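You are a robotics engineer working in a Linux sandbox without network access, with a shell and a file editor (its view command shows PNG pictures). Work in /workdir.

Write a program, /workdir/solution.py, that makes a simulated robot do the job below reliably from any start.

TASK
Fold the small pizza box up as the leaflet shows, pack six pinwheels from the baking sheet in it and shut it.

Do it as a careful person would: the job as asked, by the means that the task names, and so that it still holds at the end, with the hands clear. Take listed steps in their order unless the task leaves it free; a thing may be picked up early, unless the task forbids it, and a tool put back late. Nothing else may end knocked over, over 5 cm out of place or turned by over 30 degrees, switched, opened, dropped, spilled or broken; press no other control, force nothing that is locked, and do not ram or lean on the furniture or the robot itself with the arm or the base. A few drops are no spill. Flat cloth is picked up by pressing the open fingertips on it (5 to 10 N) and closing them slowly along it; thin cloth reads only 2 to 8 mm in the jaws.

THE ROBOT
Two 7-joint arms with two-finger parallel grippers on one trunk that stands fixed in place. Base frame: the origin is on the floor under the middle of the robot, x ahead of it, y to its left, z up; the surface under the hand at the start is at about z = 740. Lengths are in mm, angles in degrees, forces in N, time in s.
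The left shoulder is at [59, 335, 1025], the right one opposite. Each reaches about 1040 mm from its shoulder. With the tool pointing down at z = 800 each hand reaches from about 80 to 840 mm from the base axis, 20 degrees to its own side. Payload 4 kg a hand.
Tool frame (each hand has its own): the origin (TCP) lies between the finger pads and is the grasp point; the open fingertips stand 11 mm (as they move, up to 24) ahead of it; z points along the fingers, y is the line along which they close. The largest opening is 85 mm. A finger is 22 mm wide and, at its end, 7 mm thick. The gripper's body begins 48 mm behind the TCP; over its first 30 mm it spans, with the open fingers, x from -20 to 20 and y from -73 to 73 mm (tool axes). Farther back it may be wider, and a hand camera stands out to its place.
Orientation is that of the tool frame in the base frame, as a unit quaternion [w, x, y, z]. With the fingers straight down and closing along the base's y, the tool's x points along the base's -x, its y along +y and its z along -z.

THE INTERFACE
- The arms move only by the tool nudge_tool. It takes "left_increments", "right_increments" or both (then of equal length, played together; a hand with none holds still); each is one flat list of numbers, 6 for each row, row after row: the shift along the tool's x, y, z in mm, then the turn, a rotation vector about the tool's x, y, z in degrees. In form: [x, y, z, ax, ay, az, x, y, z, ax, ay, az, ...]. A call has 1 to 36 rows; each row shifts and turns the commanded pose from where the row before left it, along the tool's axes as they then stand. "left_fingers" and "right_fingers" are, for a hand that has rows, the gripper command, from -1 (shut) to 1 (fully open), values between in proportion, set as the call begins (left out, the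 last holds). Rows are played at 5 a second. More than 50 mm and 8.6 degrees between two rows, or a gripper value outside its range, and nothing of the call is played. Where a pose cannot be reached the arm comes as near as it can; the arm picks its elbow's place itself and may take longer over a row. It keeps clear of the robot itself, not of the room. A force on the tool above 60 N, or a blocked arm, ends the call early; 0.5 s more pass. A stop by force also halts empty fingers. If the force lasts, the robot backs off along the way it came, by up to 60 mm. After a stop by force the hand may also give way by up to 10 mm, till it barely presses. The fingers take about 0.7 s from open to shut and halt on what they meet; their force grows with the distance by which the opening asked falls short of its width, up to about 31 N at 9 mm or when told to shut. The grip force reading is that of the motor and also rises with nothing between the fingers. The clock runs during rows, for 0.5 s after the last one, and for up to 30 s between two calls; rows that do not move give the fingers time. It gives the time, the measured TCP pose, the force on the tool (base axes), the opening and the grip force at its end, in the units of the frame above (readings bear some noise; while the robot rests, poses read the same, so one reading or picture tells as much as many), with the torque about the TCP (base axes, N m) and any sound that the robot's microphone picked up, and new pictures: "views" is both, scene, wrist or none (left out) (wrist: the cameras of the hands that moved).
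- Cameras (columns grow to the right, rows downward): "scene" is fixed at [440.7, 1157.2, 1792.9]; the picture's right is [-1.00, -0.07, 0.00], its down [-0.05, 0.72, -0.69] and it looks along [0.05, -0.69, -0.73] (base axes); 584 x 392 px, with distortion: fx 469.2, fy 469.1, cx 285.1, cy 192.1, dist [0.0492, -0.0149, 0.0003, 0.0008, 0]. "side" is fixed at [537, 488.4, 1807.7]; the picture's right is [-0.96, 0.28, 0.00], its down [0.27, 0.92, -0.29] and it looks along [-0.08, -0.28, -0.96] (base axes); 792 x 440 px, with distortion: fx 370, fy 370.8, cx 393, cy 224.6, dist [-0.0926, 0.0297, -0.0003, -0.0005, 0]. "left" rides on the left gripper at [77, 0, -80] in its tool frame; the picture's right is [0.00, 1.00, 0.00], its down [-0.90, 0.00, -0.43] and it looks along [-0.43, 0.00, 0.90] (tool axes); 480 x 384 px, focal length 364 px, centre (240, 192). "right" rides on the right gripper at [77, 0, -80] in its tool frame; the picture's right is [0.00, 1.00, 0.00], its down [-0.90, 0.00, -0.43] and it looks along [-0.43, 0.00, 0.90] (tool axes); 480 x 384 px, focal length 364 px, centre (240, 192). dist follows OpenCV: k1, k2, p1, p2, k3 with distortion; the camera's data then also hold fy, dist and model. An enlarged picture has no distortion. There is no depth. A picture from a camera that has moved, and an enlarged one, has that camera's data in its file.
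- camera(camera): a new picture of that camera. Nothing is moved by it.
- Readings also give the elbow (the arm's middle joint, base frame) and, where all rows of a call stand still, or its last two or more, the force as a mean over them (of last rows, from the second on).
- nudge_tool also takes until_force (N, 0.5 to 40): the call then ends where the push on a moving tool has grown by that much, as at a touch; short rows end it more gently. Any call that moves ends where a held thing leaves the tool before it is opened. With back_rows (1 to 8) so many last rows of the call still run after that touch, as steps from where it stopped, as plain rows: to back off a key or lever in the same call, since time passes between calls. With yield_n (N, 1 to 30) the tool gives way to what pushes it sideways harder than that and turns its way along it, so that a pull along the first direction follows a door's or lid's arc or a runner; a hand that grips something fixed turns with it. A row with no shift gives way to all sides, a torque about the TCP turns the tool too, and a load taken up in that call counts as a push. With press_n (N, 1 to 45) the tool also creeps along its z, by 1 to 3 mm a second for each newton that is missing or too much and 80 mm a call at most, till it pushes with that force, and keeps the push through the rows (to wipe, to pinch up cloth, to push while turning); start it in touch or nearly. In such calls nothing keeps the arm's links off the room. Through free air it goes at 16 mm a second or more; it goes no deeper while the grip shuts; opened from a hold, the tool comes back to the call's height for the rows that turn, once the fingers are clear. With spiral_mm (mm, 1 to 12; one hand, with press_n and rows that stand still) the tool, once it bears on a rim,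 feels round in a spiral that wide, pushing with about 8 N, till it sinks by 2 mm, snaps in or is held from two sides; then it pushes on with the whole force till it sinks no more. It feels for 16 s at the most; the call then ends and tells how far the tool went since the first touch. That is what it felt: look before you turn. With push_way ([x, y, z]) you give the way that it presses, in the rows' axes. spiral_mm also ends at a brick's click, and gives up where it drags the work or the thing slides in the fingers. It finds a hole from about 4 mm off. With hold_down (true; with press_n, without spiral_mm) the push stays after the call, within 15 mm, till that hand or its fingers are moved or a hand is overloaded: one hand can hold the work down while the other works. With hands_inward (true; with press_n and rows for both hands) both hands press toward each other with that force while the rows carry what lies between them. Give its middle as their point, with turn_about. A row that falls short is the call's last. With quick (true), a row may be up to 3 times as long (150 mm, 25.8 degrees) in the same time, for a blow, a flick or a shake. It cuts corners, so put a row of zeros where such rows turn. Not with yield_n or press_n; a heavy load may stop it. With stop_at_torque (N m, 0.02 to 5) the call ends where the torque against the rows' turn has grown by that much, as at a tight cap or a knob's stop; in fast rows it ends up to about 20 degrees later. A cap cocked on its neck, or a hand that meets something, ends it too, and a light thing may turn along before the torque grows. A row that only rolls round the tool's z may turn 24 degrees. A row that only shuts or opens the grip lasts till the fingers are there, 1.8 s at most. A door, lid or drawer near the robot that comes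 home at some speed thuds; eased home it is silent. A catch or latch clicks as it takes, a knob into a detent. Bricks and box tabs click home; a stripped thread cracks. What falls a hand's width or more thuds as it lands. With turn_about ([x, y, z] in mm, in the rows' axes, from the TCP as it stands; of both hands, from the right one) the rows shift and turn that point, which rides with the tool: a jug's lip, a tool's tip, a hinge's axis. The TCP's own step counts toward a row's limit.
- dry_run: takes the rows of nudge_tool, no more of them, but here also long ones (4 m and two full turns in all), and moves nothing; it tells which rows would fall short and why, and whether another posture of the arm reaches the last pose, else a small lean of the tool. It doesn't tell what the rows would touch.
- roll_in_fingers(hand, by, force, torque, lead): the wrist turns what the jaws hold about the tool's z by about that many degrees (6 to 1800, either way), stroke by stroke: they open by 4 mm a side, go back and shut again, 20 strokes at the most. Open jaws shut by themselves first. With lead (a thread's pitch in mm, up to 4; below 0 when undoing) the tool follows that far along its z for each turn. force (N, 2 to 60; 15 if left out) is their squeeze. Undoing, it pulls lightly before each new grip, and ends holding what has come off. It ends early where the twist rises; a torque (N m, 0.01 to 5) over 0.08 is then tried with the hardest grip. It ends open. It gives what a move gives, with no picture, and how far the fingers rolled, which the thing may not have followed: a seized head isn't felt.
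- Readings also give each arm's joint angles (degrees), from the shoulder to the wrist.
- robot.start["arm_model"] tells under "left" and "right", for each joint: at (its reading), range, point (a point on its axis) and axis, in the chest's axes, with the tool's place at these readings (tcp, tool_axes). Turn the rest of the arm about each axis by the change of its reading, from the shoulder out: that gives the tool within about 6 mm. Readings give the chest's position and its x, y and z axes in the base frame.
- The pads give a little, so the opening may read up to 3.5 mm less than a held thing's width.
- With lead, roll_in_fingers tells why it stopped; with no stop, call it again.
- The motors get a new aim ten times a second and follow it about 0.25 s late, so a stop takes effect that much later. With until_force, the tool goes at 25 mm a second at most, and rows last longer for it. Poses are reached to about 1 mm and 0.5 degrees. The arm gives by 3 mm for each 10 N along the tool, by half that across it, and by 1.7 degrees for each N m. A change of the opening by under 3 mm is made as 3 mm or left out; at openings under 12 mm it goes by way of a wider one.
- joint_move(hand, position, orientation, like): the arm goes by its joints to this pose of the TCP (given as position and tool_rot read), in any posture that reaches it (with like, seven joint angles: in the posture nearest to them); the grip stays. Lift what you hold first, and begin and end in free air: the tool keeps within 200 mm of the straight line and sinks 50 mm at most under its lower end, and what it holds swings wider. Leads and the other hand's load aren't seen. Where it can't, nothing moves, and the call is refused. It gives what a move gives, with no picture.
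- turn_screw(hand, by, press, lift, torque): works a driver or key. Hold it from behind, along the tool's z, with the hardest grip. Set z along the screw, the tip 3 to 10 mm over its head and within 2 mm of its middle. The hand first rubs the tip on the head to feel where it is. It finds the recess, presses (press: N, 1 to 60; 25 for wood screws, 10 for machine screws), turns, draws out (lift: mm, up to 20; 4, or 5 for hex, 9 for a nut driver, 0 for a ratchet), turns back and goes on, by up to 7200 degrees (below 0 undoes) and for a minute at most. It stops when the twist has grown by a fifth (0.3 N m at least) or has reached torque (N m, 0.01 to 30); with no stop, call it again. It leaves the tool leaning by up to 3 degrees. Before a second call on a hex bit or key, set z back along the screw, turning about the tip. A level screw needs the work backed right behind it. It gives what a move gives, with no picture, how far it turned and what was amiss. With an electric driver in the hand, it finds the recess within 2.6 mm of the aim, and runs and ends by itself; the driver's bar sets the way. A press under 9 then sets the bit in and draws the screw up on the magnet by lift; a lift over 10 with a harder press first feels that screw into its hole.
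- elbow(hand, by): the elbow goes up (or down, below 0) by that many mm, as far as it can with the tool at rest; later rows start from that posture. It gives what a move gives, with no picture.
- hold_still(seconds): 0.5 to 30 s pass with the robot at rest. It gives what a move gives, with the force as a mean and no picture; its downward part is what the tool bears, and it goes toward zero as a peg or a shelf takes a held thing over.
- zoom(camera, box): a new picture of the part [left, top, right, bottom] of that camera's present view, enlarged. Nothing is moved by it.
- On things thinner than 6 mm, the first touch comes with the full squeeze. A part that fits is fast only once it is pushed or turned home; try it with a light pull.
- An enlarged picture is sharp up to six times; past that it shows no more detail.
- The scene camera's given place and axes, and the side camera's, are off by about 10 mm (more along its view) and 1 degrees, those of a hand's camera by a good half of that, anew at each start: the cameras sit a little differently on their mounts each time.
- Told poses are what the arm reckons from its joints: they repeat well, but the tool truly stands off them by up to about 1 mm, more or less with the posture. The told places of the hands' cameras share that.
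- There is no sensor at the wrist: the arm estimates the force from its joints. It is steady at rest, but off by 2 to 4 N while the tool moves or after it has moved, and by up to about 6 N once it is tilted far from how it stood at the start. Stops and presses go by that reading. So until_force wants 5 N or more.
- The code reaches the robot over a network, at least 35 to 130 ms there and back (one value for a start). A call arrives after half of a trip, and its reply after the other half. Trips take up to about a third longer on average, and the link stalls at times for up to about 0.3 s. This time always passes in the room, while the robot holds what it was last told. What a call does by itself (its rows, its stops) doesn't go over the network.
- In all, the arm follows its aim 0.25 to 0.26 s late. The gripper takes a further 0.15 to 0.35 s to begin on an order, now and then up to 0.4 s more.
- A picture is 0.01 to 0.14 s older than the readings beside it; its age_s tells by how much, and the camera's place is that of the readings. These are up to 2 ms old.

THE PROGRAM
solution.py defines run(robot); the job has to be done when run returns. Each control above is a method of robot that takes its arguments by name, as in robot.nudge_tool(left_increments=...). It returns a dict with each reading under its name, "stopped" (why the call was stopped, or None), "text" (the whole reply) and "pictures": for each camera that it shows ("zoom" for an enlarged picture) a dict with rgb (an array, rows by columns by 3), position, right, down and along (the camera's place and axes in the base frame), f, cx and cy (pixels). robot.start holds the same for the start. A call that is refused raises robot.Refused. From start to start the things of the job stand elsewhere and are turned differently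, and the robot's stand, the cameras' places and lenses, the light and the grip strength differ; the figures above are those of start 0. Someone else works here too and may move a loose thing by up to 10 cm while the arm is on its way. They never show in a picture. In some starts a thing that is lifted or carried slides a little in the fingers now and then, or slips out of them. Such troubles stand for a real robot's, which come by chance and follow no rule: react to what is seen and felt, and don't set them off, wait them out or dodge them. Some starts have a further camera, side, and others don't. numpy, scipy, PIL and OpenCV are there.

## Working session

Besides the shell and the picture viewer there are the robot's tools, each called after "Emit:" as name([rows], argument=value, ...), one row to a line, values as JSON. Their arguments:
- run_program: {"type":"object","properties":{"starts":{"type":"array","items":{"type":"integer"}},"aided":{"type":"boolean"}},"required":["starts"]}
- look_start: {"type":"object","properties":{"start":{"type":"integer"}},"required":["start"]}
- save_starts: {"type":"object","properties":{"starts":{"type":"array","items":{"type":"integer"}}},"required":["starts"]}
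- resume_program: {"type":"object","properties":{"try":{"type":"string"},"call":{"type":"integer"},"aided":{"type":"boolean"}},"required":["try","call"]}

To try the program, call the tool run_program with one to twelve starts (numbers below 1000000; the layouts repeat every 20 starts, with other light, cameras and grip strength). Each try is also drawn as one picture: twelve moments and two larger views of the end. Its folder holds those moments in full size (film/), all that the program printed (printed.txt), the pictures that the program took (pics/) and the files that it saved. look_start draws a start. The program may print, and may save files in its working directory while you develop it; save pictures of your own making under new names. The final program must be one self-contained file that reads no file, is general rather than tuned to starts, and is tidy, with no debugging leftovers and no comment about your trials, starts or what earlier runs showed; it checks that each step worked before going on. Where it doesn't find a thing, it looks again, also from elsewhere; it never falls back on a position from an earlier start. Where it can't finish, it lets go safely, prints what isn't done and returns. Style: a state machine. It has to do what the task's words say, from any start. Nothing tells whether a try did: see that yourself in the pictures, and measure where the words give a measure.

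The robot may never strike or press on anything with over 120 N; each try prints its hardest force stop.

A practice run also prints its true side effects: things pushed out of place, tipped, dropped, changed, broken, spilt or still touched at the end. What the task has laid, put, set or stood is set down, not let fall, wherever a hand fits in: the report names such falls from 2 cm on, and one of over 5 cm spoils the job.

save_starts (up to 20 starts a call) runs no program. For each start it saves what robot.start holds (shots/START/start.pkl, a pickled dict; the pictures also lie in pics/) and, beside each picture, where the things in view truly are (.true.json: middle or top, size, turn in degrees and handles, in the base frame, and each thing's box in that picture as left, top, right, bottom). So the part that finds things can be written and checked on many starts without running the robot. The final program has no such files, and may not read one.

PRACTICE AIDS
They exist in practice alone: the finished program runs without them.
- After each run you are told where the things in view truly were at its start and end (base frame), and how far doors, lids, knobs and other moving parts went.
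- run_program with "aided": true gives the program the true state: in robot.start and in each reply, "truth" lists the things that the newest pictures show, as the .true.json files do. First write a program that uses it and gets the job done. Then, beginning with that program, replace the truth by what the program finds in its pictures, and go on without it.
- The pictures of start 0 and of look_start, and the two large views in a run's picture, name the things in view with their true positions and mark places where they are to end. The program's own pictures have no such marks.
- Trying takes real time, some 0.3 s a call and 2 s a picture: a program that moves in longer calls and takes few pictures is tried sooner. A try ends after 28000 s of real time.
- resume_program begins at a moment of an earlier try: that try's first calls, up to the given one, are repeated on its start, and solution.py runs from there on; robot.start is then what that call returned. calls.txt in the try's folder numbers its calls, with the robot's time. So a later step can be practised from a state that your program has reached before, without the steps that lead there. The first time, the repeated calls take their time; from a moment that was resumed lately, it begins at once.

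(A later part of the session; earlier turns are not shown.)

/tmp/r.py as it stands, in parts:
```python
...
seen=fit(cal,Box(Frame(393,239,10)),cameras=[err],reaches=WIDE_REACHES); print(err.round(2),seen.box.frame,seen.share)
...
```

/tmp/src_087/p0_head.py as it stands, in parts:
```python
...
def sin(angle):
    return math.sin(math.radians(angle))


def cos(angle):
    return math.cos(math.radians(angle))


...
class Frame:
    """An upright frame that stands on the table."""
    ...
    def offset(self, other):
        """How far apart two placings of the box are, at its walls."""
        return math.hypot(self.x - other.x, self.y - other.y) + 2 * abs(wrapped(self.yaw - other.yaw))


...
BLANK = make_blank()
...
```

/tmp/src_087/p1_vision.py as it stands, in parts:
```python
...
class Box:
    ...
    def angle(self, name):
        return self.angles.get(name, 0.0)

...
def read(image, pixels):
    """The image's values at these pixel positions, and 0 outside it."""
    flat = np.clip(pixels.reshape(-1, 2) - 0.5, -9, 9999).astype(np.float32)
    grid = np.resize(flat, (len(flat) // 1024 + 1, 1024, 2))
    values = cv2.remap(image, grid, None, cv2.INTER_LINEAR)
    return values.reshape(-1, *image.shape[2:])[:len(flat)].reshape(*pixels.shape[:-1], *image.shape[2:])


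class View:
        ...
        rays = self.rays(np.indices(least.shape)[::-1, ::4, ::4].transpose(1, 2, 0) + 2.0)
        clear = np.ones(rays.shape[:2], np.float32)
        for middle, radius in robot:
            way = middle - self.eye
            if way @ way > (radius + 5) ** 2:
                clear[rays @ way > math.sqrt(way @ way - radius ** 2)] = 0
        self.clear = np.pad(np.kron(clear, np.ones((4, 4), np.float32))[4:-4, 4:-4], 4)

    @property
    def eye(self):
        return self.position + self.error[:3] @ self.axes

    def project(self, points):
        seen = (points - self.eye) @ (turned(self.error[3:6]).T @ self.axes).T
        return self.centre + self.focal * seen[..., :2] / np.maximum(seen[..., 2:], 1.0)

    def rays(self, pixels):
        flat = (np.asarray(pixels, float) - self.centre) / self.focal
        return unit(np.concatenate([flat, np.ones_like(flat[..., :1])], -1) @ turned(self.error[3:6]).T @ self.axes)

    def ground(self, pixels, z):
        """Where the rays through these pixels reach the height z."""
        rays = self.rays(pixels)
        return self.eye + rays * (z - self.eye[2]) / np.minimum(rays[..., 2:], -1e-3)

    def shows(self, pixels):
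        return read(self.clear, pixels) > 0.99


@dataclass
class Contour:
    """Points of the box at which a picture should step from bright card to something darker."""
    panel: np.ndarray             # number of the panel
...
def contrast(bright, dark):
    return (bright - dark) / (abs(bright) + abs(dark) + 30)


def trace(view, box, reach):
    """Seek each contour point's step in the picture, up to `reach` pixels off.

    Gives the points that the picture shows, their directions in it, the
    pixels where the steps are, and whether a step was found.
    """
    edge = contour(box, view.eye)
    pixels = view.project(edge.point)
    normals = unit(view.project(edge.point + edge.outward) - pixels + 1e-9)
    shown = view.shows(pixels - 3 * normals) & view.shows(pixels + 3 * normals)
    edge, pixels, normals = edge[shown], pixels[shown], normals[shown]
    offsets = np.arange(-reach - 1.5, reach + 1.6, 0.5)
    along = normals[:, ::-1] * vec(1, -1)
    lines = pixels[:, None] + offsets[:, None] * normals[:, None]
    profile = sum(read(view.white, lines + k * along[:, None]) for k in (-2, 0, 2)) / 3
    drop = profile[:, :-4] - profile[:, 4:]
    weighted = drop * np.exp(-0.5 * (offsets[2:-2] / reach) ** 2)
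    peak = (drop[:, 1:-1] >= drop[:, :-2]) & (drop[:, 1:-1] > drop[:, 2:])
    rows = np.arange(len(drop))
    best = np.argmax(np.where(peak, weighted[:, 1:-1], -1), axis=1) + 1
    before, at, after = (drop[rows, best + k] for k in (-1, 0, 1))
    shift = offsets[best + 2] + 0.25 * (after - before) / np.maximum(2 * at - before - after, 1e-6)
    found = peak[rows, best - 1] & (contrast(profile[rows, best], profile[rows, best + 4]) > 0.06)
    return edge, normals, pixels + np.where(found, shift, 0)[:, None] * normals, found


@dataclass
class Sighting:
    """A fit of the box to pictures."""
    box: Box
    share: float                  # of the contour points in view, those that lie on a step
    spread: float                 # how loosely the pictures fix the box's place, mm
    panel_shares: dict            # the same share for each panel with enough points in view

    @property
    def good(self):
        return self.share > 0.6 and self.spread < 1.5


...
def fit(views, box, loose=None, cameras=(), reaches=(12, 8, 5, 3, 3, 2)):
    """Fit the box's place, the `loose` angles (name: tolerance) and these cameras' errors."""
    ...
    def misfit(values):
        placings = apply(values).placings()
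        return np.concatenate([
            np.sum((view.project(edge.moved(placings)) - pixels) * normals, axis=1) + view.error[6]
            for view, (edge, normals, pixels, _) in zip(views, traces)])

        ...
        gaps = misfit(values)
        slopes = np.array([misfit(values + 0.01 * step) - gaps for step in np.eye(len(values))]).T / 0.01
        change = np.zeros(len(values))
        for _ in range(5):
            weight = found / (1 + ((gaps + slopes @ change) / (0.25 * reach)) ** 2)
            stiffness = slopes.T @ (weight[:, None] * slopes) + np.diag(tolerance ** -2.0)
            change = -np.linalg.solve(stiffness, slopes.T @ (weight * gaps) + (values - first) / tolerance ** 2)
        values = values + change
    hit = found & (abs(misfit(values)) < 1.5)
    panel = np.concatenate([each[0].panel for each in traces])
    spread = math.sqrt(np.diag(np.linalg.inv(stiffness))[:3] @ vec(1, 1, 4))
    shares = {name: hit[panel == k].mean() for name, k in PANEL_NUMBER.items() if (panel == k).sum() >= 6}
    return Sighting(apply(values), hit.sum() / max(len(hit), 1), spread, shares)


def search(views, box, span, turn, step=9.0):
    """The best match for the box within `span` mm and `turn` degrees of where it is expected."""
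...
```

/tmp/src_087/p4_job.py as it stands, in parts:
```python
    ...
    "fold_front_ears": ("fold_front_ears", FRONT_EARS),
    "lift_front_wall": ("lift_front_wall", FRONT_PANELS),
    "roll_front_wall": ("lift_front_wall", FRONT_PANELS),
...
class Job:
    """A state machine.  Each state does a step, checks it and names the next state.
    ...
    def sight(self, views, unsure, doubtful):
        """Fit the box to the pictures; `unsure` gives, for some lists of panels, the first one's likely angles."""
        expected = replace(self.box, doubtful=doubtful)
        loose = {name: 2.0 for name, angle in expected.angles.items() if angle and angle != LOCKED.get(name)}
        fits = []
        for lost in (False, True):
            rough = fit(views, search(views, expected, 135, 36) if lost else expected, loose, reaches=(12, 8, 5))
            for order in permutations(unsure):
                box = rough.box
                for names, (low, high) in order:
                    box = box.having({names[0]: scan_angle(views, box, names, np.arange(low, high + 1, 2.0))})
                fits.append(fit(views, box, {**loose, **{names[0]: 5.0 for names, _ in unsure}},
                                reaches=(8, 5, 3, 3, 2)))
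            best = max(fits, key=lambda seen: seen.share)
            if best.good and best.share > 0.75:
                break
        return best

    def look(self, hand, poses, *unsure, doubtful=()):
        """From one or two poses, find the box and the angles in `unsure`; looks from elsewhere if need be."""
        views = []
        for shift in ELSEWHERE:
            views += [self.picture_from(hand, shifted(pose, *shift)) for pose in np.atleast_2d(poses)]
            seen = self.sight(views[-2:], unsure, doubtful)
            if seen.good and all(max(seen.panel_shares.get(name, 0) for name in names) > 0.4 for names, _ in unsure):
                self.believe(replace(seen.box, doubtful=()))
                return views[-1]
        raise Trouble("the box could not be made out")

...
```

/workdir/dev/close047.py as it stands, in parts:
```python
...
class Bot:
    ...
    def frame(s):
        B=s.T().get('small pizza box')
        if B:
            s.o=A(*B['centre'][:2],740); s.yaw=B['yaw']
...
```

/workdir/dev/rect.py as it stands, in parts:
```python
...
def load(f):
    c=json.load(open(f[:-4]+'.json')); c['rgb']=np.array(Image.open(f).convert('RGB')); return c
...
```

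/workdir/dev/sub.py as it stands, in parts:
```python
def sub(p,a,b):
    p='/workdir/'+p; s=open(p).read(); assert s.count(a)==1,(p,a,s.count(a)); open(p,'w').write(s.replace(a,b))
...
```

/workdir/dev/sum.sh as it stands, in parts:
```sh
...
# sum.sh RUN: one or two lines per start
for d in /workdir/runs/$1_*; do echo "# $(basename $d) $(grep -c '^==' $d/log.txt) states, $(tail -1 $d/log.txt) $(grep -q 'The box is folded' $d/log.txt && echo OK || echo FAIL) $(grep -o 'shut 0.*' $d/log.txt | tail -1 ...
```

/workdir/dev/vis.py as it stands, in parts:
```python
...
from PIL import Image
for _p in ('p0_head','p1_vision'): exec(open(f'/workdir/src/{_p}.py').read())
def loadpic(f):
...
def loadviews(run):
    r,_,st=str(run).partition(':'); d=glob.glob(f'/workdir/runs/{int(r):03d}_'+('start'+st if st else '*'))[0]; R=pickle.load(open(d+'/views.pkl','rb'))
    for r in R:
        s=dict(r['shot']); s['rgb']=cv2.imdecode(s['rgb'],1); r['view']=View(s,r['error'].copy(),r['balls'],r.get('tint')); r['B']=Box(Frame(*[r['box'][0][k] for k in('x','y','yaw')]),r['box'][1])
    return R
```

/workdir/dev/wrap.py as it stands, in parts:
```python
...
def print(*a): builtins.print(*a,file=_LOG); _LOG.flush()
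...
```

```bash
cd /workdir && cat > /tmp/s.py <<'E'
exec(open('/workdir/dev/vis.py').read())
for _p in ('p1b_table','p1c_food','p2_hands','p3_fold','p4_job'): exec(open(f'/workdir/src/{_p}.py').read())
from collections import defaultdict
def gr(v,p):
    r,g,b=np.moveaxis(read(v.rgb,p),-1,0); return (g-np.maximum(r,b))/(g+20)
H=defaultdict(list); M=defaultdict(list)
for run in ['86:122','86:124','87:114','87:117','87:120','87:130','87:116','84:105','84:110','84:102']:
    R=loadviews(run)
    for i,r in enumerate(R[:-1]):
        if 'unsure' not in r or i%2: continue
        v=r['view']; box=fit([v],R[i+1]['B'] if R[i+1]['B'].frame.offset(r['B'].frame)<15 and r['n']>230 else r['B'],reaches=(5,3,2))
        if box.share<0.6: continue
        e,n,px,f=trace(v,box.box,2); p=v.project(e.point); hit=f&(abs(((p-px)*n).sum(1)+v.error[6])<1.5)
        a,b=gr(v,p-2.5*n),gr(v,p+7*n); dark=read(v.white,p-2.5*n)<read(v.white,p+7*n)+15
        for k,name in enumerate(BLANK):
            m=e.panel==k; H[name]+=list(a[m&hit]); M[name]+=list(zip(a[m&~hit],b[m&~hit],dark[m&~hit]))
for k in H:
    if len(H[k])>20:
        m=np.array(M[k]).reshape(-1,3)
        print(k,len(H[k]),np.percentile(H[k],[50,95,99.5]).round(3),'miss',len(m),*((np.percentile(m[:,0],[50,90]).round(3),np.percentile(m[:,1],[10,50]).round(3),m[:,2].mean().round(2)) if len(m) else ()))
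E
time python3 /tmp/s.py
```

```text
front wall 597 [0.003 0.026 0.035] miss 57 [-0.001  0.006] [0.001 0.025] 0.32
wall top 2996 [-0.003  0.004  0.009] miss 145 [-0.001  0.01 ] [-0.011  0.015] 0.52
inner wall 3452 [-0.003  0.004  0.009] miss 112 [0.001 0.018] [-0.058  0.036] 0.38
back wall 1933 [-0.001  0.006  0.014] miss 534 [0.001 0.007] [-0.006  0.028] 0.66
lid 159 [-0.019  0.001  0.011] miss 0
flap 1645 [-0.002  0.011  0.027] miss 144 [-0.003  0.004] [-0.006 -0.001] 0.62
near side 6570 [-0.019  0.002  0.006] miss 1268 [-0.045 -0.023] [0.03  0.074] 1.0
near front ear 1012 [-0.002  0.009  0.022] miss 407 [-0.002  0.041] [-0.013 -0.001] 0.89
near back ear 2346 [-0.003  0.011  0.026] miss 1646 [0.002 0.02 ] [-0.01   0.012] 0.99
near wing 3731 [-0.007  0.004  0.008] miss 1250 [-0.009  0.003] [-0.002  0.035] 0.92
far side 7143 [-0.012  0.002  0.008] miss 51 [-0.024 -0.012] [0.11  0.136] 0.75
far front ear 1043 [-0.006  0.014  0.095] miss 139 [0.112 0.142] [-0.005  0.127] 0.76
far back ear 2798 [0.001 0.017 0.029] miss 886 [-0.005  0.004] [-0.01  -0.005] 0.96
far wing 3663 [-0.006  0.002  0.006] miss 307 [-0.002  0.12 ] [-0.006  0.   ] 0.79
real	0m45.709s
user	0m45.087s
sys	0m0.667s
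```

```bash
cd /workdir && cat > /tmp/e.py <<'E'
exec(open('/workdir/dev/sub.py').read())
sub('src/p1_vision.py','''    def shows(self, pixels):
        return read(self.clear, pixels) > 0.99
''','''    def shows(self, pixels):
        return read(self.clear, pixels) > 0.99

    def greenness(self, pixels):
        red, green, blue = np.moveaxis(read(self.rgb, pixels), -1, 0)
        return (green - np.maximum(red, blue)) / (green + 20)
''')
sub('src/p1_vision.py','''    found = peak[rows, best - 1] & (contrast(profile[rows, best], profile[rows, best + 4]) > 0.06)
    return edge, normals, pixels + np.where(found, shift, 0)[:, None] * normals, found
''','''    found = peak[rows, best - 1] & (contrast(profile[rows, best], profile[rows, best + 4]) > 0.06)
    found &= view.greenness(pixels + (offsets[best + 2, None] - 2.5) * normals) < 0.05
    return edge, normals, pixels + np.where(found, shift, 0)[:, None] * normals, found


def in_shade(view, pixels, normals):
    """Where shaded card stands against a table that is as bright, so that only the colour tells its edge."""
    inner, outer = pixels - 2.5 * normals, pixels + 7 * normals
    return ((view.greenness(inner) < 0.02) & (view.greenness(outer) > 0.03)
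            & (read(view.white, inner) < read(view.white, outer) + 15))
''')
sub('src/p1_vision.py','''    hit = found & (abs(misfit(values)) < 1.5)
''','''    hit = found & (abs(misfit(values)) < 1.5)
    hit |= np.concatenate([in_shade(view, view.project(edge.point), normals)
                           for view, (edge, normals, _, _) in zip(views, traces)])
''')
sub('src/p1_vision.py','''    @property
    def good(self):
        return self.share > 0.6 and self.spread < 1.5
''','''    @property
    def good(self):
        return self.share > 0.6 and self.spread < 1.5

    @property
    def sure(self):
        return self.good and self.share > 0.75
''')
sub('src/p1_vision.py','those that lie on a step','those that the pictures bear out')
sub('src/p4_job.py','if best.good and best.share > 0.75:','if best.sure:')
sub('src/p4_job.py','''            if seen.good and all(max(seen.panel_shares.get(name, 0) for name in names) > 0.4 for names, _ in unsure):
''','''            placed = seen.sure or (seen.good and seen.box.frame.offset(self.box.frame) < 30)
            if placed and all(max(seen.panel_shares.get(name, 0) for name in names) > 0.4 for names, _ in unsure):
''')
E
python3 /tmp/e.py && python3 /tmp/r.py
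cat > /tmp/ev.py <<'E'
import sys
src=sys.argv[1]
exec(open('/workdir/dev/vis.py').read())
for _p in ('p0_head','p1_vision','p1b_table','p1c_food','p2_hands','p3_fold','p4_job'): exec(open(f'{src}/{_p}.py').read())
out=[]; rng=np.random.default_rng(1)
for d in sorted(glob.glob('/workdir/runs/08[67]_*'))+['/workdir/runs/084_start%d'%k for k in(105,106,111,112)]:
    run='%d:%s'%(int(d.split('/')[-1][:3]),d[-3:]); R=loadviews(run); st={}; s=None
    for l in open(d+'/log.txt'):
        if l.startswith('=='): s=l.split()[1]
        m=re.search(r' v(\d+) c\d+ ',l)
        if m: st[int(m.group(1))]=s
    for i,r in enumerate(R):
        if 'unsure' not in r or (st[i]=='pack' and i%3): continue
        views=[R[i-1]['view'],r['view']] if st[i]=='lift_front_wall' else [r['view']]
        truth={n:y['now'] for n,y in r['T'].items() if 'now' in y}
        dbt=[n for n in BLANK if 'ear' in n and n in truth and abs(truth[n]-r['B'].angle(n))>25]
        J=Job.__new__(Job); J.box=r['B']; a=J.sight(views,r['unsure'],dbt)
        row=dict(run=run,i=i,st=st[i],share=a.share,spread=a.spread,frame=(a.box.frame.x,a.box.frame.y,a.box.frame.yaw),ang={n[0]:(a.box.angle(n[0]),truth.get(n[0]),max(a.panel_shares.get(k,0) for k in n)) for n,_ in r['unsure']})
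        w=rng.uniform(0,360); k=rng.uniform(30,100); f=a.box.frame
        J.box=replace(r['B'],frame=Frame(f.x+k*cos(w),f.y+k*sin(w),f.yaw+rng.uniform(-20,20))); b=J.sight(views,r['unsure'],dbt)
        row['moved']=(b.share,b.spread,b.box.frame.offset(f),b.box.frame.offset(J.box.frame))
        out.append(row)
    pickle.dump(out,open(sys.argv[2],'wb'))
E
(OMP_NUM_THREADS=1 python3 /tmp/ev.py /tmp/src_087 /tmp/old.pkl > /tmp/old.txt 2>&1 & OMP_NUM_THREADS=1 python3 /tmp/ev.py /workdir/src /tmp/new.pkl > /tmp/new.txt 2>&1; wait; cat /tmp/old.txt /tmp/new.txt)
```

```text
[239, 245] ({'x': np.float64(444.1246265210476), 'y': np.float64(200.44204060767987), 'yaw': np.float64(1.5260880802615338)}, {'far side': 88.8, 'far front ear': 89.6, 'far back ear': np.float64(0.20719939816821367), 'near side': 88.8, 'near front ear': 89.6, 'near back ear': np.float64(-5.699862052089158), 'front wall': 89.5, 'wall top': 85.0, 'inner wall': 94.0})
[ 0.12  3.32 15.11  0.29  0.07  0.05 -0.11] Frame(x=np.float64(393.11450805236433), y=np.float64(239.38328118362497), yaw=np.float64(10.143963090865697)) 1.0
Frame(x=np.float64(462.95686924808047), y=np.float64(210.24507092516194), yaw=np.float64(4.382155725080982)) 0.9419354838709677 0.3058889088745967
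283 Frame(x=np.float64(463.24685817578927), y=np.float64(211.99429675942739), yaw=np.float64(4.241895500774812)) 0.90625 0.36628009445309945 {'wall top': np.float64(1.0), 'near side': np.float64(0.77), 'near back ear': np.float64(0.83), 'far side': np.float64(1.0)} 0
Frame(x=np.float64(463.2437464506076), y=np.float64(211.9960848331785), yaw=np.float64(4.244970893394415)) 0.90625 Frame(x=np.float64(354.3703693162174), y=np.float64(263.40380879850034), yaw=np.float64(6.035356298337784)) 0.1588785046728972
293 Frame(x=np.float64(463.7382322693139), y=np.float64(211.66808614754183), yaw=np.float64(4.096746107863687)) 0.8976377952755905 0.36469574295905444 {'wall top': np.float64(1.0), 'near side': np.float64(0.74), 'near back ear': np.float64(0.83), 'far side': np.float64(1.0)} 84
Frame(x=np.float64(463.7350018199271), y=np.float64(211.6699246580469), yaw=np.float64(4.0989161922939505)) 0.8976377952755905 Frame(x=np.float64(373.13491178474425), y=np.float64(266.11884895122904), yaw=np.float64(5.040459239065534)) 0.10569105691056911
Still running in the background as job /tmp/bash_jobs.1000/97eb58ea635a (pid 14879).
```

```bash
cd /workdir; ls; md5sum solution.py /tmp/final_088.py; ls -la /tmp/old.pkl /tmp/new.pkl; cat /tmp/old.txt /tmp/new.txt | tail -20; cat /tmp/bash_jobs.1000/97eb58ea635a/rc; ps aux | grep ev.py | head; cat /tmp/ev.py
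```

```text
dev
pics
runs
shots
solution.py
src
start0
5e3e453fef101b8a88370c54c1efbe62  solution.py
5e3e453fef101b8a88370c54c1efbe62  /tmp/final_088.py
-rw-r--r-- 1 agent agent 51397 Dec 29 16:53 /tmp/new.pkl
-rw-r--r-- 1 agent agent 51425 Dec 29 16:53 /tmp/old.pkl
agent    14918  0.0  0.0   4320  2636 ?        S    16:55   0:00 grep ev.py
import sys
src=sys.argv[1]
exec(open('/workdir/dev/vis.py').read())
for _p in ('p0_head','p1_vision','p1b_table','p1c_food','p2_hands','p3_fold','p4_job'): exec(open(f'{src}/{_p}.py').read())
out=[]; rng=np.random.default_rng(1)
for d in sorted(glob.glob('/workdir/runs/08[67]_*'))+['/workdir/runs/084_start%d'%k for k in(105,106,111,112)]:
    run='%d:%s'%(int(d.split('/')[-1][:3]),d[-3:]); R=loadviews(run); st={}; s=None
    for l in open(d+'/log.txt'):
        if l.startswith('=='): s=l.split()[1]
        m=re.search(r' v(\d+) c\d+ ',l)
        if m: st[int(m.group(1))]=s
    for i,r in enumerate(R):
        if 'unsure' not in r or (st[i]=='pack' and i%3): continue
        views=[R[i-1]['view'],r['view']] if st[i]=='lift_front_wall' else [r['view']]
        truth={n:y['now'] for n,y in r['T'].items() if 'now' in y}
        dbt=[n for n in BLANK if 'ear' in n and n in truth and abs(truth[n]-r['B'].angle(n))>25]
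        J=Job.__new__(Job); J.box=r['B']; a=J.sight(views,r['unsure'],dbt)
        row=dict(run=run,i=i,st=st[i],share=a.share,spread=a.spread,frame=(a.box.frame.x,a.box.frame.y,a.box.frame.yaw),ang={n[0]:(a.box.angle(n[0]),truth.get(n[0]),max(a.panel_shares.get(k,0) for k in n)) for n,_ in r['unsure']})
        w=rng.uniform(0,360); k=rng.uniform(30,100); f=a.box.frame
        J.box=replace(r['B'],frame=Frame(f.x+k*cos(w),f.y+k*sin(w),f.yaw+rng.uniform(-20,20))); b=J.sight(views,r['unsure'],dbt)
        row['moved']=(b.share,b.spread,b.box.frame.offset(f),b.box.frame.offset(J.box.frame))
        out.append(row)
    pickle.dump(out,open(sys.argv[2],'wb'))cat: /tmp/bash_jobs.1000/97eb58ea635a/rc: No such file or directory
```

```bash
cd /workdir; diff -r /tmp/src_087 src
```

```text
diff -r /tmp/src_087/p1_vision.py src/p1_vision.py
116a117,120
>     def greenness(self, pixels):
>         red, green, blue = np.moveaxis(read(self.rgb, pixels), -1, 0)
>         return (green - np.maximum(red, blue)) / (green + 20)
> 
186a191
>     found &= view.greenness(pixels + (offsets[best + 2, None] - 2.5) * normals) < 0.05
189a195,201
> def in_shade(view, pixels, normals):
>     """Where shaded card stands against a table that is as bright, so that only the colour tells its edge."""
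>     inner, outer = pixels - 2.5 * normals, pixels + 7 * normals
>     return ((view.greenness(inner) < 0.02) & (view.greenness(outer) > 0.03)
>             & (read(view.white, inner) < read(view.white, outer) + 15))
> 
> 
194c206
<     share: float                  # of the contour points in view, those that lie on a step
---
>     share: float                  # of the contour points in view, those that the pictures bear out
201a214,217
>     @property
>     def sure(self):
>         return self.good and self.share > 0.75
> 
236a253,254
>     hit |= np.concatenate([in_shade(view, view.project(edge.point), normals)
>                            for view, (edge, normals, _, _) in zip(views, traces)])
diff -r /tmp/src_087/p4_job.py src/p4_job.py
117c117
<             if best.good and best.share > 0.75:
---
>             if best.sure:
127c127,128
<             if seen.good and all(max(seen.panel_shares.get(name, 0) for name in names) > 0.4 for names, _ in unsure):
---
>             placed = seen.sure or (seen.good and seen.box.frame.offset(self.box.frame) < 30)
>             if placed and all(max(seen.panel_shares.get(name, 0) for name in names) > 0.4 for names, _ in unsure):
```

```bash
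cd /workdir; cat > /tmp/cmp.py <<'E'
import pickle, numpy as np, collections
o=pickle.load(open('/tmp/old.pkl','rb')); n=pickle.load(open('/tmp/new.pkl','rb'))
m=min(len(o),len(n)); print(len(o),len(n), len({r['run'] for r in n}))
by=collections.defaultdict(list)
for a,b in zip(o[:m],n[:m]):
    assert (a['run'],a['i'])==(b['run'],b['i'])
    by[a['st']].append((a,b))
for s,L in by.items():
    def errs(k):
        return [abs(v[0]-v[1]) for p in L for v in p[k]['ang'].values() if v[1] is not None] or [0]
    def psh(k):
        return [v[2] for p in L for v in p[k]['ang'].values()] or [1]
    df=[np.hypot(a['frame'][0]-b['frame'][0],a['frame'][1]-b['frame'][1]) for a,b in L]
    print(f"{s:22s} n={len(L):3d} share min {min(a['share'] for a,b in L):.2f}->{min(b['share'] for a,b in L):.2f} med {np.median([a['share'] for a,b in L]):.2f}->{np.median([b['share'] for a,b in L]):.2f} spread max {max(a['spread'] for a,b in L):.2f}->{max(b['spread'] for a,b in L):.2f} angerr max {max(errs(0)):.1f}->{max(errs(1)):.1f} psh min {min(psh(0)):.2f}->{min(psh(1)):.2f} dframe max {max(df):.2f}")
for name,R in (('old',o[:m]),('new',n[:m])):
    bad=[(r['run'],r['i'],r['st'],tuple(round(x,2) for x in r['moved'])) for r in R if r['moved'][2]>5]
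    print(name,'moved wrong',len(bad),'of',m)
    for b in bad: print('   ',b)
E
python3 /tmp/cmp.py; sed -n 95,140p src/p4_job.py; sed -n 180,275p src/p1_vision.py
```

```text
256 256 7
place_blank            n= 23 share min 0.92->0.92 med 1.00->1.00 spread max 0.37->0.37 angerr max 0.0->0.0 psh min 1.00->1.00 dframe max 0.01
fold_sides             n= 43 share min 0.93->0.93 med 0.99->0.99 spread max 0.54->0.54 angerr max 4.2->4.2 psh min 1.00->1.00 dframe max 0.04
fold_front_ears        n= 28 share min 0.89->0.90 med 0.94->0.95 spread max 0.63->0.63 angerr max 0.0->0.0 psh min 1.00->1.00 dframe max 0.00
lift_front_wall        n= 28 share min 0.84->0.87 med 0.91->0.92 spread max 0.52->0.52 angerr max 2.1->2.1 psh min 0.77->0.86 dframe max 0.04
fold_back_ears         n= 35 share min 0.64->0.85 med 0.91->0.97 spread max 0.38->0.38 angerr max 0.0->0.0 psh min 1.00->1.00 dframe max 0.02
fold_back_wall         n= 14 share min 0.87->0.89 med 0.92->0.94 spread max 0.42->0.42 angerr max 0.0->0.0 psh min 1.00->1.00 dframe max 0.00
fold_lid_edges         n= 43 share min 0.75->0.79 med 0.87->0.91 spread max 0.60->0.60 angerr max 0.0->0.0 psh min 0.65->0.65 dframe max 0.35
shut_wings             n=  7 share min 0.81->0.89 med 0.85->0.91 spread max 0.60->0.60 angerr max 0.0->0.0 psh min 0.98->0.98 dframe max 0.03
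inspect_wings          n=  7 share min 0.91->0.96 med 0.96->1.00 spread max 0.39->0.39 angerr max 2.8->2.8 psh min 1.00->1.00 dframe max 0.00
pack                   n= 28 share min 0.70->0.85 med 0.81->0.91 spread max 0.56->0.56 angerr max 0.0->0.0 psh min 1.00->1.00 dframe max 0.00
old moved wrong 69 of 256
    ('86:122', 20, 'fold_front_ears', (np.float64(0.32), 1.78, np.float64(69.43), np.float64(114.56)))
    ('86:122', 23, 'fold_front_ears', (np.float64(0.42), 7.51, np.float64(133.47), np.float64(124.13)))
    ('86:122', 32, 'fold_back_ears', (np.float64(0.36), 0.82, np.float64(53.09), np.float64(131.5)))
    ('86:122', 34, 'fold_back_ears', (np.float64(0.44), 0.75, np.float64(54.04), np.float64(87.24)))
    ('86:122', 35, 'fold_back_ears', (np.float64(0.29), 0.75, np.float64(69.84), np.float64(29.56)))
    ('86:122', 36, 'fold_back_ears', (np.float64(0.36), 0.77, np.float64(25.2), np.float64(20.03)))
    ('86:122', 37, 'fold_back_wall', (np.float64(0.32), 0.7, np.float64(43.41), np.float64(103.37)))
    ('86:122', 83, 'shut_wings', (np.float64(0.36), 3.34, np.float64(62.67), np.float64(32.05)))
    ('86:122', 84, 'inspect_wings', (np.float64(0.57), 0.48, np.float64(17.73), np.float64(110.85)))
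    ('86:124', 28, 'lift_front_wall', (np.float64(0.6), 0.92, np.float64(14.02), np.float64(80.04)))
    ('86:124', 29, 'fold_back_ears', (np.float64(0.4), 0.68, np.float64(71.26), np.float64(114.7)))
    ('86:124', 30, 'fold_back_ears', (np.float64(0.44), 0.64, np.float64(112.83), np.float64(134.82)))
    ('86:124', 31, 'fold_back_ears', (np.float64(0.37), 0.74, np.float64(71.49), np.float64(150.5)))
    ('86:124', 32, 'fold_back_ears', (np.float64(0.37), 0.71, np.float64(71.66), np.float64(146.81)))
    ('86:124', 33, 'fold_back_ears', (np.float64(0.39), 0.66, np.float64(112.73), np.float64(101.62)))
    ('86:124', 34, 'fold_back_wall', (np.float64(0.42), 0.63, np.float64(51.9), np.float64(80.41)))
    ('86:124', 41, 'fold_lid_edges', (np.float64(0.15), 16.62, np.float64(190.59), np.float64(148.33)))
    ('86:124', 42, 'pack', (np.float64(0.58), 1.87, np.float64(193.85), np.float64(188.91)))
    ('86:124', 48, 'pack', (np.float64(0.57), 2.03, np.float64(193.87), np.float64(143.41)))
    ('86:124', 57, 'pack', (np.float64(0.17), 1.32, np.float64(188.85), np.float64(159.22)))
    ('86:124', 63, 'pack', (np.float64(0.16), 1.64, np.float64(216.02), np.float64(195.14)))
    ('86:124', 69, 'pack', (np.float64(0.32), 0.85, np.float64(210.46), np.float64(116.36)))
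    ('86:124', 81, 'pack', (np.float64(0.31), 0.95, np.float64(58.93), np.float64(22.22)))
    ('87:114', 17, 'fold_sides', (np.float64(0.56), 2.39, np.float64(23.89), np.float64(36.29)))
    ('87:114', 27, 'lift_front_wall', (np.float64(0.21), 1.05, np.float64(60.69), np.float64(155.5)))
    ('87:114', 32, 'fold_back_ears', (np.float64(0.63), 0.66, np.float64(65.46), np.float64(80.55)))
    ('87:114', 33, 'fold_back_ears', (np.float64(0.5), 0.62, np.float64(89.08), np.float64(166.05)))
    ('87:114', 34, 'fold_back_ears', (np.float64(0.2), 2.15, np.float64(106.1), np.float64(112.95)))
    ('87:114', 35, 'fold_back_wall', (np.float64(0.25), 2.54, np.float64(127.28), np.float64(25.22)))
    ('87:114', 40, 'fold_lid_edges', (np.float64(0.24), 1.08, np.float64(59.6), np.float64(13.79)))
    ('87:114', 41, 'fold_lid_edges', (np.float64(0.3), 1.13, np.float64(31.43), np.float64(57.82)))
    ('87:114', 42, 'fold_lid_edges', (np.float64(0.2), 2.5, np.float64(130.7), np.float64(147.14)))
    ('87:114', 83, 'shut_wings', (np.float64(0.27), 3.37, np.float64(138.02), np.float64(110.45)))
    ('87:115', 32, 'fold_back_ears', (np.float64(0.74), 0.57, np.float64(62.47), np.float64(96.49)))
    ('87:115', 34, 'fold_back_ears', (np.float64(0.65), 0.79, np.float64(53.64), np.float64(153.1)))
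    ('87:115', 37, 'fold_back_wall', (np.float64(0.28), 0.68, np.float64(76.57), np.float64(23.27)))
    ('87:115', 81, 'pack', (np.float64(0.31), 1.21, np.float64(81.77), np.float64(21.88)))
    ('87:116', 32, 'fold_back_ears', (np.float64(0.39), 0.89, np.float64(118.81), np.float64(182.83)))
    ('87:116', 33, 'fold_back_ears', (np.float64(0.2), 1.2, np.float64(49.27), np.float64(17.31)))
    ('87:116', 34, 'fold_back_ears', (np.float64(0.29), 0.72, np.float64(60.33), np.float64(55.95)))
    ('87:116', 35, 'fold_back_ears', (np.float64(0.19), 0.81, np.float64(69.66), np.float64(144.82)))
    ('87:116', 36, 'fold_back_wall', (np.float64(0.21), 1.03, np.float64(56.71), np.float64(72.01)))
    ('87:116', 41, 'fold_lid_edges', (np.float64(0.32), 3.9, np.float64(215.53), np.float64(178.03)))
    ('87:116', 43, 'fold_lid_edges', (np.float64(0.12), 4.54, np.float64(131.64), np.float64(119.29)))
    ('87:116', 48, 'pack', (np.float64(0.25), 1.1, np.float64(55.64), np.float64(140.91)))
    ('87:116', 54, 'pack', (np.float64(0.22), 1.12, np.float64(58.05), np.float64(15.11)))
    ('87:116', 66, 'pack', (np.float64(0.22), 1.0, np.float64(57.33), np.float64(78.92)))
    ('87:116', 78, 'pack', (np.float64(0.24), 0.9, np.float64(212.89), np.float64(194.63)))
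    ('87:117', 11, 'fold_sides', (np.float64(0.85), 0.93, np.float64(51.45), np.float64(17.28)))
    ('87:117', 20, 'fold_front_ears', (np.float64(0.38), 1.17, np.float64(81.3), np.float64(160.49)))
    ('87:117', 30, 'fold_back_ears', (np.float64(0.62), 3.22, np.float64(84.12), np.float64(61.07)))
    ('87:117', 31, 'fold_back_ears', (np.float64(0.62), 0.71, np.float64(95.59), np.float64(224.36)))
    ('87:117', 32, 'fold_back_ears', (np.float64(0.08), 1.05, np.float64(132.5), np.float64(119.37)))
    ('87:117', 33, 'fold_back_ears', (np.float64(0.46), 0.75, np.float64(96.61), np.float64(156.91)))
    ('87:117', 38, 'fold_lid_edges', (np.float64(0.36), 0.85, np.float64(25.93), np.float64(106.58)))
    ('87:117', 40, 'fold_lid_edges', (np.float64(0.4), 0.87, np.float64(20.61), np.float64(145.86)))
    ('87:117', 41, 'fold_lid_edges', (np.float64(0.23), 2.18, np.float64(50.29), np.float64(13.11)))
    ('87:117', 48, 'pack', (np.float64(0.13), 1.01, np.float64(100.92), np.float64(206.45)))
    ('87:117', 54, 'pack', (np.float64(0.47), 1.22, np.float64(205.27), np.float64(185.81)))
    ('87:117', 60, 'pack', (np.float64(0.52), 0.95, np.float64(201.9), np.float64(168.03)))
    ('87:117', 72, 'pack', (np.float64(0.39), 0.65, np.float64(64.2), np.float64(171.25)))
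    ('87:117', 78, 'pack', (np.float64(0.23), 1.11, np.float64(249.77), np.float64(179.07)))
    ('87:117', 79, 'shut_wings', (np.float64(0.17), 1.61, np.float64(95.43), np.float64(154.01)))
    ('87:118', 30, 'fold_back_ears', (np.float64(0.75), 0.51, np.float64(62.48), np.float64(80.86)))
    ('87:118', 32, 'fold_back_ears', (np.float64(0.39), 0.69, np.float64(24.02), np.float64(81.37)))
    ('87:118', 35, 'fold_back_wall', (np.float64(0.22), 1.03, np.float64(85.76), np.float64(22.15)))
    ('87:118', 41, 'fold_lid_edges', (np.float64(0.48), 1.36, np.float64(5.22), np.float64(67.23)))
    ('87:118', 42, 'fold_lid_edges', (np.float64(0.12), 2.99, np.float64(215.56), np.float64(140.64)))
    ('87:118', 80, 'shut_wings', (np.float64(0.23), 1.34, np.float64(230.06), np.float64(139.15)))
new moved wrong 62 of 256
    ('86:122', 20, 'fold_front_ears', (np.float64(0.15), 1.83, np.float64(103.56), np.float64(16.4)))
    ('86:122', 35, 'fold_back_ears', (np.float64(0.29), 0.75, np.float64(69.84), np.float64(29.56)))
    ('86:122', 36, 'fold_back_ears', (np.float64(0.35), 0.79, np.float64(25.06), np.float64(20.19)))
    ('86:122', 83, 'shut_wings', (np.float64(0.42), 2.84, np.float64(54.36), np.float64(33.62)))
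    ('86:122', 84, 'inspect_wings', (np.float64(0.56), 0.48, np.float64(17.72), np.float64(110.83)))
    ('86:124', 28, 'lift_front_wall', (np.float64(0.63), 0.94, np.float64(14.38), np.float64(80.46)))
    ('86:124', 29, 'fold_back_ears', (np.float64(0.5), 1.28, np.float64(20.97), np.float64(40.94)))
    ('86:124', 30, 'fold_back_ears', (np.float64(0.23), 1.11, np.float64(84.32), np.float64(6.93)))
    ('86:124', 31, 'fold_back_ears', (np.float64(0.37), 0.74, np.float64(71.49), np.float64(150.5)))
    ('86:124', 32, 'fold_back_ears', (np.float64(0.37), 0.71, np.float64(71.66), np.float64(146.81)))
    ('86:124', 33, 'fold_back_ears', (np.float64(0.5), 0.7, np.float64(51.93), np.float64(57.42)))
    ('86:124', 34, 'fold_back_wall', (np.float64(0.42), 0.63, np.float64(51.9), np.float64(80.41)))
    ('86:124', 41, 'fold_lid_edges', (np.float64(0.53), 20.34, np.float64(323.74), np.float64(248.44)))
    ('86:124', 42, 'pack', (np.float64(0.59), 2.02, np.float64(193.83), np.float64(189.38)))
    ('86:124', 48, 'pack', (np.float64(0.6), 2.11, np.float64(193.91), np.float64(143.6)))
    ('86:124', 57, 'pack', (np.float64(0.22), 1.32, np.float64(188.85), np.float64(159.22)))
    ('86:124', 63, 'pack', (np.float64(0.14), 2.2, np.float64(218.65), np.float64(172.67)))
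    ('86:124', 69, 'pack', (np.float64(0.34), 0.85, np.float64(210.38), np.float64(116.29)))
    ('86:124', 81, 'pack', (np.float64(0.45), 0.9, np.float64(59.2), np.float64(21.93)))
    ('87:114', 17, 'fold_sides', (np.float64(0.57), 2.35, np.float64(22.49), np.float64(37.19)))
    ('87:114', 27, 'lift_front_wall', (np.float64(0.17), 1.38, np.float64(59.82), np.float64(154.7)))
    ('87:114', 32, 'fold_back_ears', (np.float64(0.7), 0.66, np.float64(65.45), np.float64(80.6)))
    ('87:114', 33, 'fold_back_ears', (np.float64(0.14), 1.78, np.float64(91.0), np.float64(163.8)))
    ('87:114', 34, 'fold_back_ears', (np.float64(0.14), 3.27, np.float64(151.41), np.float64(35.37)))
    ('87:114', 35, 'fold_back_wall', (np.float64(0.33), 1.44, np.float64(41.04), np.float64(71.91)))
    ('87:114', 40, 'fold_lid_edges', (np.float64(0.19), 1.48, np.float64(62.69), np.float64(18.89)))
    ('87:114', 41, 'fold_lid_edges', (np.float64(0.34), 1.13, np.float64(31.28), np.float64(58.03)))
    ('87:114', 42, 'fold_lid_edges', (np.float64(0.21), 3.53, np.float64(129.86), np.float64(146.76)))
    ('87:114', 83, 'shut_wings', (np.float64(0.28), 1.46, np.float64(35.73), np.float64(25.55)))
    ('87:115', 34, 'fold_back_ears', (np.float64(0.66), 0.79, np.float64(53.64), np.float64(153.1)))
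    ('87:115', 37, 'fold_back_wall', (np.float64(0.19), 1.31, np.float64(57.58), np.float64(124.16)))
    ('87:115', 81, 'pack', (np.float64(0.17), 2.6, np.float64(80.05), np.float64(22.94)))
    ('87:116', 32, 'fold_back_ears', (np.float64(0.17), 1.18, np.float64(87.87), np.float64(6.47)))
    ('87:116', 33, 'fold_back_ears', (np.float64(0.2), 1.26, np.float64(49.53), np.float64(16.31)))
    ('87:116', 34, 'fold_back_ears', (np.float64(0.29), 0.72, np.float64(60.33), np.float64(55.95)))
    ('87:116', 35, 'fold_back_ears', (np.float64(0.27), 1.69, np.float64(118.14), np.float64(50.98)))
    ('87:116', 36, 'fold_back_wall', (np.float64(0.22), 1.05, np.float64(56.65), np.float64(71.99)))
    ('87:116', 41, 'fold_lid_edges', (np.float64(0.32), 6.49, np.float64(204.4), np.float64(160.58)))
    ('87:116', 43, 'fold_lid_edges', (np.float64(0.15), 9.03, np.float64(123.47), np.float64(110.65)))
    ('87:116', 48, 'pack', (np.float64(0.39), 0.71, np.float64(67.04), np.float64(80.54)))
    ('87:116', 54, 'pack', (np.float64(0.21), 1.54, np.float64(115.36), np.float64(68.54)))
    ('87:116', 66, 'pack', (np.float64(0.21), 0.98, np.float64(56.71), np.float64(78.26)))
    ('87:116', 78, 'pack', (np.float64(0.24), 0.9, np.float64(212.89), np.float64(194.63)))
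    ('87:117', 20, 'fold_front_ears', (np.float64(0.4), 1.11, np.float64(80.21), np.float64(159.36)))
    ('87:117', 30, 'fold_back_ears', (np.float64(0.12), 2.01, np.float64(104.14), np.float64(91.04)))
    ('87:117', 31, 'fold_back_ears', (np.float64(0.25), 1.49, np.float64(111.06), np.float64(72.87)))
    ('87:117', 32, 'fold_back_ears', (np.float64(0.07), 1.91, np.float64(111.09), np.float64(101.86)))
    ('87:117', 33, 'fold_back_ears', (np.float64(0.21), 1.38, np.float64(29.35), np.float64(67.38)))
    ('87:117', 38, 'fold_lid_edges', (np.float64(0.37), 0.85, np.float64(25.93), np.float64(106.55)))
    ('87:117', 40, 'fold_lid_edges', (np.float64(0.4), 0.87, np.float64(20.62), np.float64(145.87)))
    ('87:117', 41, 'fold_lid_edges', (np.float64(0.21), 2.93, np.float64(51.88), np.float64(14.65)))
    ('87:117', 48, 'pack', (np.float64(0.14), 1.06, np.float64(88.88), np.float64(196.18)))
    ('87:117', 54, 'pack', (np.float64(0.16), 1.37, np.float64(51.24), np.float64(30.52)))
    ('87:117', 60, 'pack', (np.float64(0.14), 2.67, np.float64(213.95), np.float64(184.95)))
    ('87:117', 72, 'pack', (np.float64(0.44), 0.65, np.float64(64.2), np.float64(171.25)))
    ('87:117', 78, 'pack', (np.float64(0.22), 1.08, np.float64(250.31), np.float64(179.41)))
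    ('87:117', 79, 'shut_wings', (np.float64(0.1), 2.73, np.float64(67.93), np.float64(20.58)))
    ('87:118', 30, 'fold_back_ears', (np.float64(0.78), 0.51, np.float64(62.48), np.float64(80.86)))
    ('87:118', 32, 'fold_back_ears', (np.float64(0.39), 0.69, np.float64(24.08), np.float64(81.33)))
    ('87:118', 35, 'fold_back_wall', (np.float64(0.24), 1.05, np.float64(85.72), np.float64(22.27)))
    ('87:118', 42, 'fold_lid_edges', (np.float64(0.09), 7.15, np.float64(228.91), np.float64(152.99)))
    ('87:118', 80, 'shut_wings', (np.float64(0.23), 1.38, np.float64(215.34), np.float64(130.73)))
        shot = self.hands.call("camera", camera=hand)["pictures"][hand]
        return View(shot, self.errors[hand], self.hands.balls(), self.tints.get(hand))

    def picture_from(self, hand, pose):
        self.hands.lift(hand, 130)
        self.hands.move(hand, pose, gap=WIDE)
        return self.picture(hand)

    def sight(self, views, unsure, doubtful):
        """Fit the box to the pictures; `unsure` gives, for some lists of panels, the first one's likely angles."""
        expected = replace(self.box, doubtful=doubtful)
        loose = {name: 2.0 for name, angle in expected.angles.items() if angle and angle != LOCKED.get(name)}
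        fits = []
        for lost in (False, True):
            rough = fit(views, search(views, expected, 135, 36) if lost else expected, loose, reaches=(12, 8, 5))
            for order in permutations(unsure):
                box = rough.box
                for names, (low, high) in order:
                    box = box.having({names[0]: scan_angle(views, box, names, np.arange(low, high + 1, 2.0))})
                fits.append(fit(views, box, {**loose, **{names[0]: 5.0 for names, _ in unsure}},
                                reaches=(8, 5, 3, 3, 2)))
            best = max(fits, key=lambda seen: seen.share)
            if best.sure:
                break
        return best

    def look(self, hand, poses, *unsure, doubtful=()):
        """From one or two poses, find the box and the angles in `unsure`; looks from elsewhere if need be."""
        views = []
        for shift in ELSEWHERE:
            views += [self.picture_from(hand, shifted(pose, *shift)) for pose in np.atleast_2d(poses)]
            seen = self.sight(views[-2:], unsure, doubtful)
            placed = seen.sure or (seen.good and seen.box.frame.offset(self.box.frame) < 30)
            if placed and all(max(seen.panel_shares.get(name, 0) for name in names) > 0.4 for names, _ in unsure):
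                self.believe(replace(seen.box, doubtful=()))
                return views[-1]
        raise Trouble("the box could not be made out")

    def look_at_ear(self, hand, pose, su, sv):
        name = ear_name(su, sv)
        for shift in ELSEWHERE:
            view = self.look(hand, shifted(pose, *shift), doubtful=[name])
            angle = ear_angle(view, self.box, su, sv)
            if angle is not None:
                self.box = self.box.having({name: angle})
                return angle
    along = normals[:, ::-1] * vec(1, -1)
    lines = pixels[:, None] + offsets[:, None] * normals[:, None]
    profile = sum(read(view.white, lines + k * along[:, None]) for k in (-2, 0, 2)) / 3
    drop = profile[:, :-4] - profile[:, 4:]
    weighted = drop * np.exp(-0.5 * (offsets[2:-2] / reach) ** 2)
    peak = (drop[:, 1:-1] >= drop[:, :-2]) & (drop[:, 1:-1] > drop[:, 2:])
    rows = np.arange(len(drop))
    best = np.argmax(np.where(peak, weighted[:, 1:-1], -1), axis=1) + 1
    before, at, after = (drop[rows, best + k] for k in (-1, 0, 1))
    shift = offsets[best + 2] + 0.25 * (after - before) / np.maximum(2 * at - before - after, 1e-6)
    found = peak[rows, best - 1] & (contrast(profile[rows, best], profile[rows, best + 4]) > 0.06)
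    found &= view.greenness(pixels + (offsets[best + 2, None] - 2.5) * normals) < 0.05
    return edge, normals, pixels + np.where(found, shift, 0)[:, None] * normals, found


def in_shade(view, pixels, normals):
    """Where shaded card stands against a table that is as bright, so that only the colour tells its edge."""
    inner, outer = pixels - 2.5 * normals, pixels + 7 * normals
    return ((view.greenness(inner) < 0.02) & (view.greenness(outer) > 0.03)
            & (read(view.white, inner) < read(view.white, outer) + 15))


@dataclass
class Sighting:
    """A fit of the box to pictures."""
    box: Box
    share: float                  # of the contour points in view, those that the pictures bear out
    spread: float                 # how loosely the pictures fix the box's place, mm
    panel_shares: dict            # the same share for each panel with enough points in view

    @property
    def good(self):
        return self.share > 0.6 and self.spread < 1.5

    @property
    def sure(self):
        return self.good and self.share > 0.75


CAMERA_TOLERANCE = vec(6, 6, 12, 0.8, 0.8, 0.8, 0.5)
WIDE_REACHES = (28, 20, 14, 10, 8, 5, 3, 3, 2)             # for a camera that is not calibrated yet


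def fit(views, box, loose=None, cameras=(), reaches=(12, 8, 5, 3, 3, 2)):
    """Fit the box's place, the `loose` angles (name: tolerance) and these cameras' errors."""
    loose = loose or {}
    first = np.concatenate([[box.frame.x, box.frame.y, box.frame.yaw], [box.angle(k) for k in loose], *cameras])
    tolerance = np.concatenate([[100, 100, 30], list(loose.values()), *[CAMERA_TOLERANCE] * len(cameras)])

    def apply(values):
        for error, new in zip(cameras, values[3 + len(loose):].reshape(-1, 7)):
            error[:] = new
        return replace(box, frame=Frame(*values[:3])).having(dict(zip(loose, values[3:])))

    def misfit(values):
        placings = apply(values).placings()
        return np.concatenate([
            np.sum((view.project(edge.moved(placings)) - pixels) * normals, axis=1) + view.error[6]
            for view, (edge, normals, pixels, _) in zip(views, traces)])

    values = first.copy()
    for reach in reaches:
        traces = [trace(view, apply(values), reach) for view in views]
        found = np.concatenate([each[3] for each in traces])
        gaps = misfit(values)
        slopes = np.array([misfit(values + 0.01 * step) - gaps for step in np.eye(len(values))]).T / 0.01
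        change = np.zeros(len(values))
        for _ in range(5):
            weight = found / (1 + ((gaps + slopes @ change) / (0.25 * reach)) ** 2)
            stiffness = slopes.T @ (weight[:, None] * slopes) + np.diag(tolerance ** -2.0)
            change = -np.linalg.solve(stiffness, slopes.T @ (weight * gaps) + (values - first) / tolerance ** 2)
        values = values + change
    hit = found & (abs(misfit(values)) < 1.5)
    hit |= np.concatenate([in_shade(view, view.project(edge.point), normals)
                           for view, (edge, normals, _, _) in zip(views, traces)])
    panel = np.concatenate([each[0].panel for each in traces])
    spread = math.sqrt(np.diag(np.linalg.inv(stiffness))[:3] @ vec(1, 1, 4))
    shares = {name: hit[panel == k].mean() for name, k in PANEL_NUMBER.items() if (panel == k).sum() >= 6}
    return Sighting(apply(values), hit.sum() / max(len(hit), 1), spread, shares)


def search(views, box, span, turn, step=9.0):
    """The best match for the box within `span` mm and `turn` degrees of where it is expected."""
    grid = np.arange(-span, span + 1, step)
    shifts = np.stack(np.meshgrid(grid, grid, [0.0]), -1).reshape(-1, 1, 3)
    frames = [replace(box.frame, yaw=box.frame.yaw + a) for a in np.arange(-turn, turn + 1, step / 3)]
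    scores = np.zeros((len(frames), len(shifts)))
    for view in views:
        edge = contour(box, view.eye)[::3]
        points, outward = box.frame.local(edge.point), 0.8 * step * edge.outward @ about_z(box.frame.yaw)
        white = cv2.GaussianBlur(view.white, (0, 0), 1.5)
        for score, frame in zip(scores, frames):
            inner, outer = (view.project(frame.world(points + d * outward) + shifts) for d in (-1, 1))
            match = np.clip(contrast(read(white, inner), read(white, outer)) / 0.15, -0.5, 1) - 0.4
            score += np.sum(match * (view.shows(inner) & view.shows(outer)), axis=1)
    best, shift = np.unravel_index(scores.argmax(), scores.shape)
```

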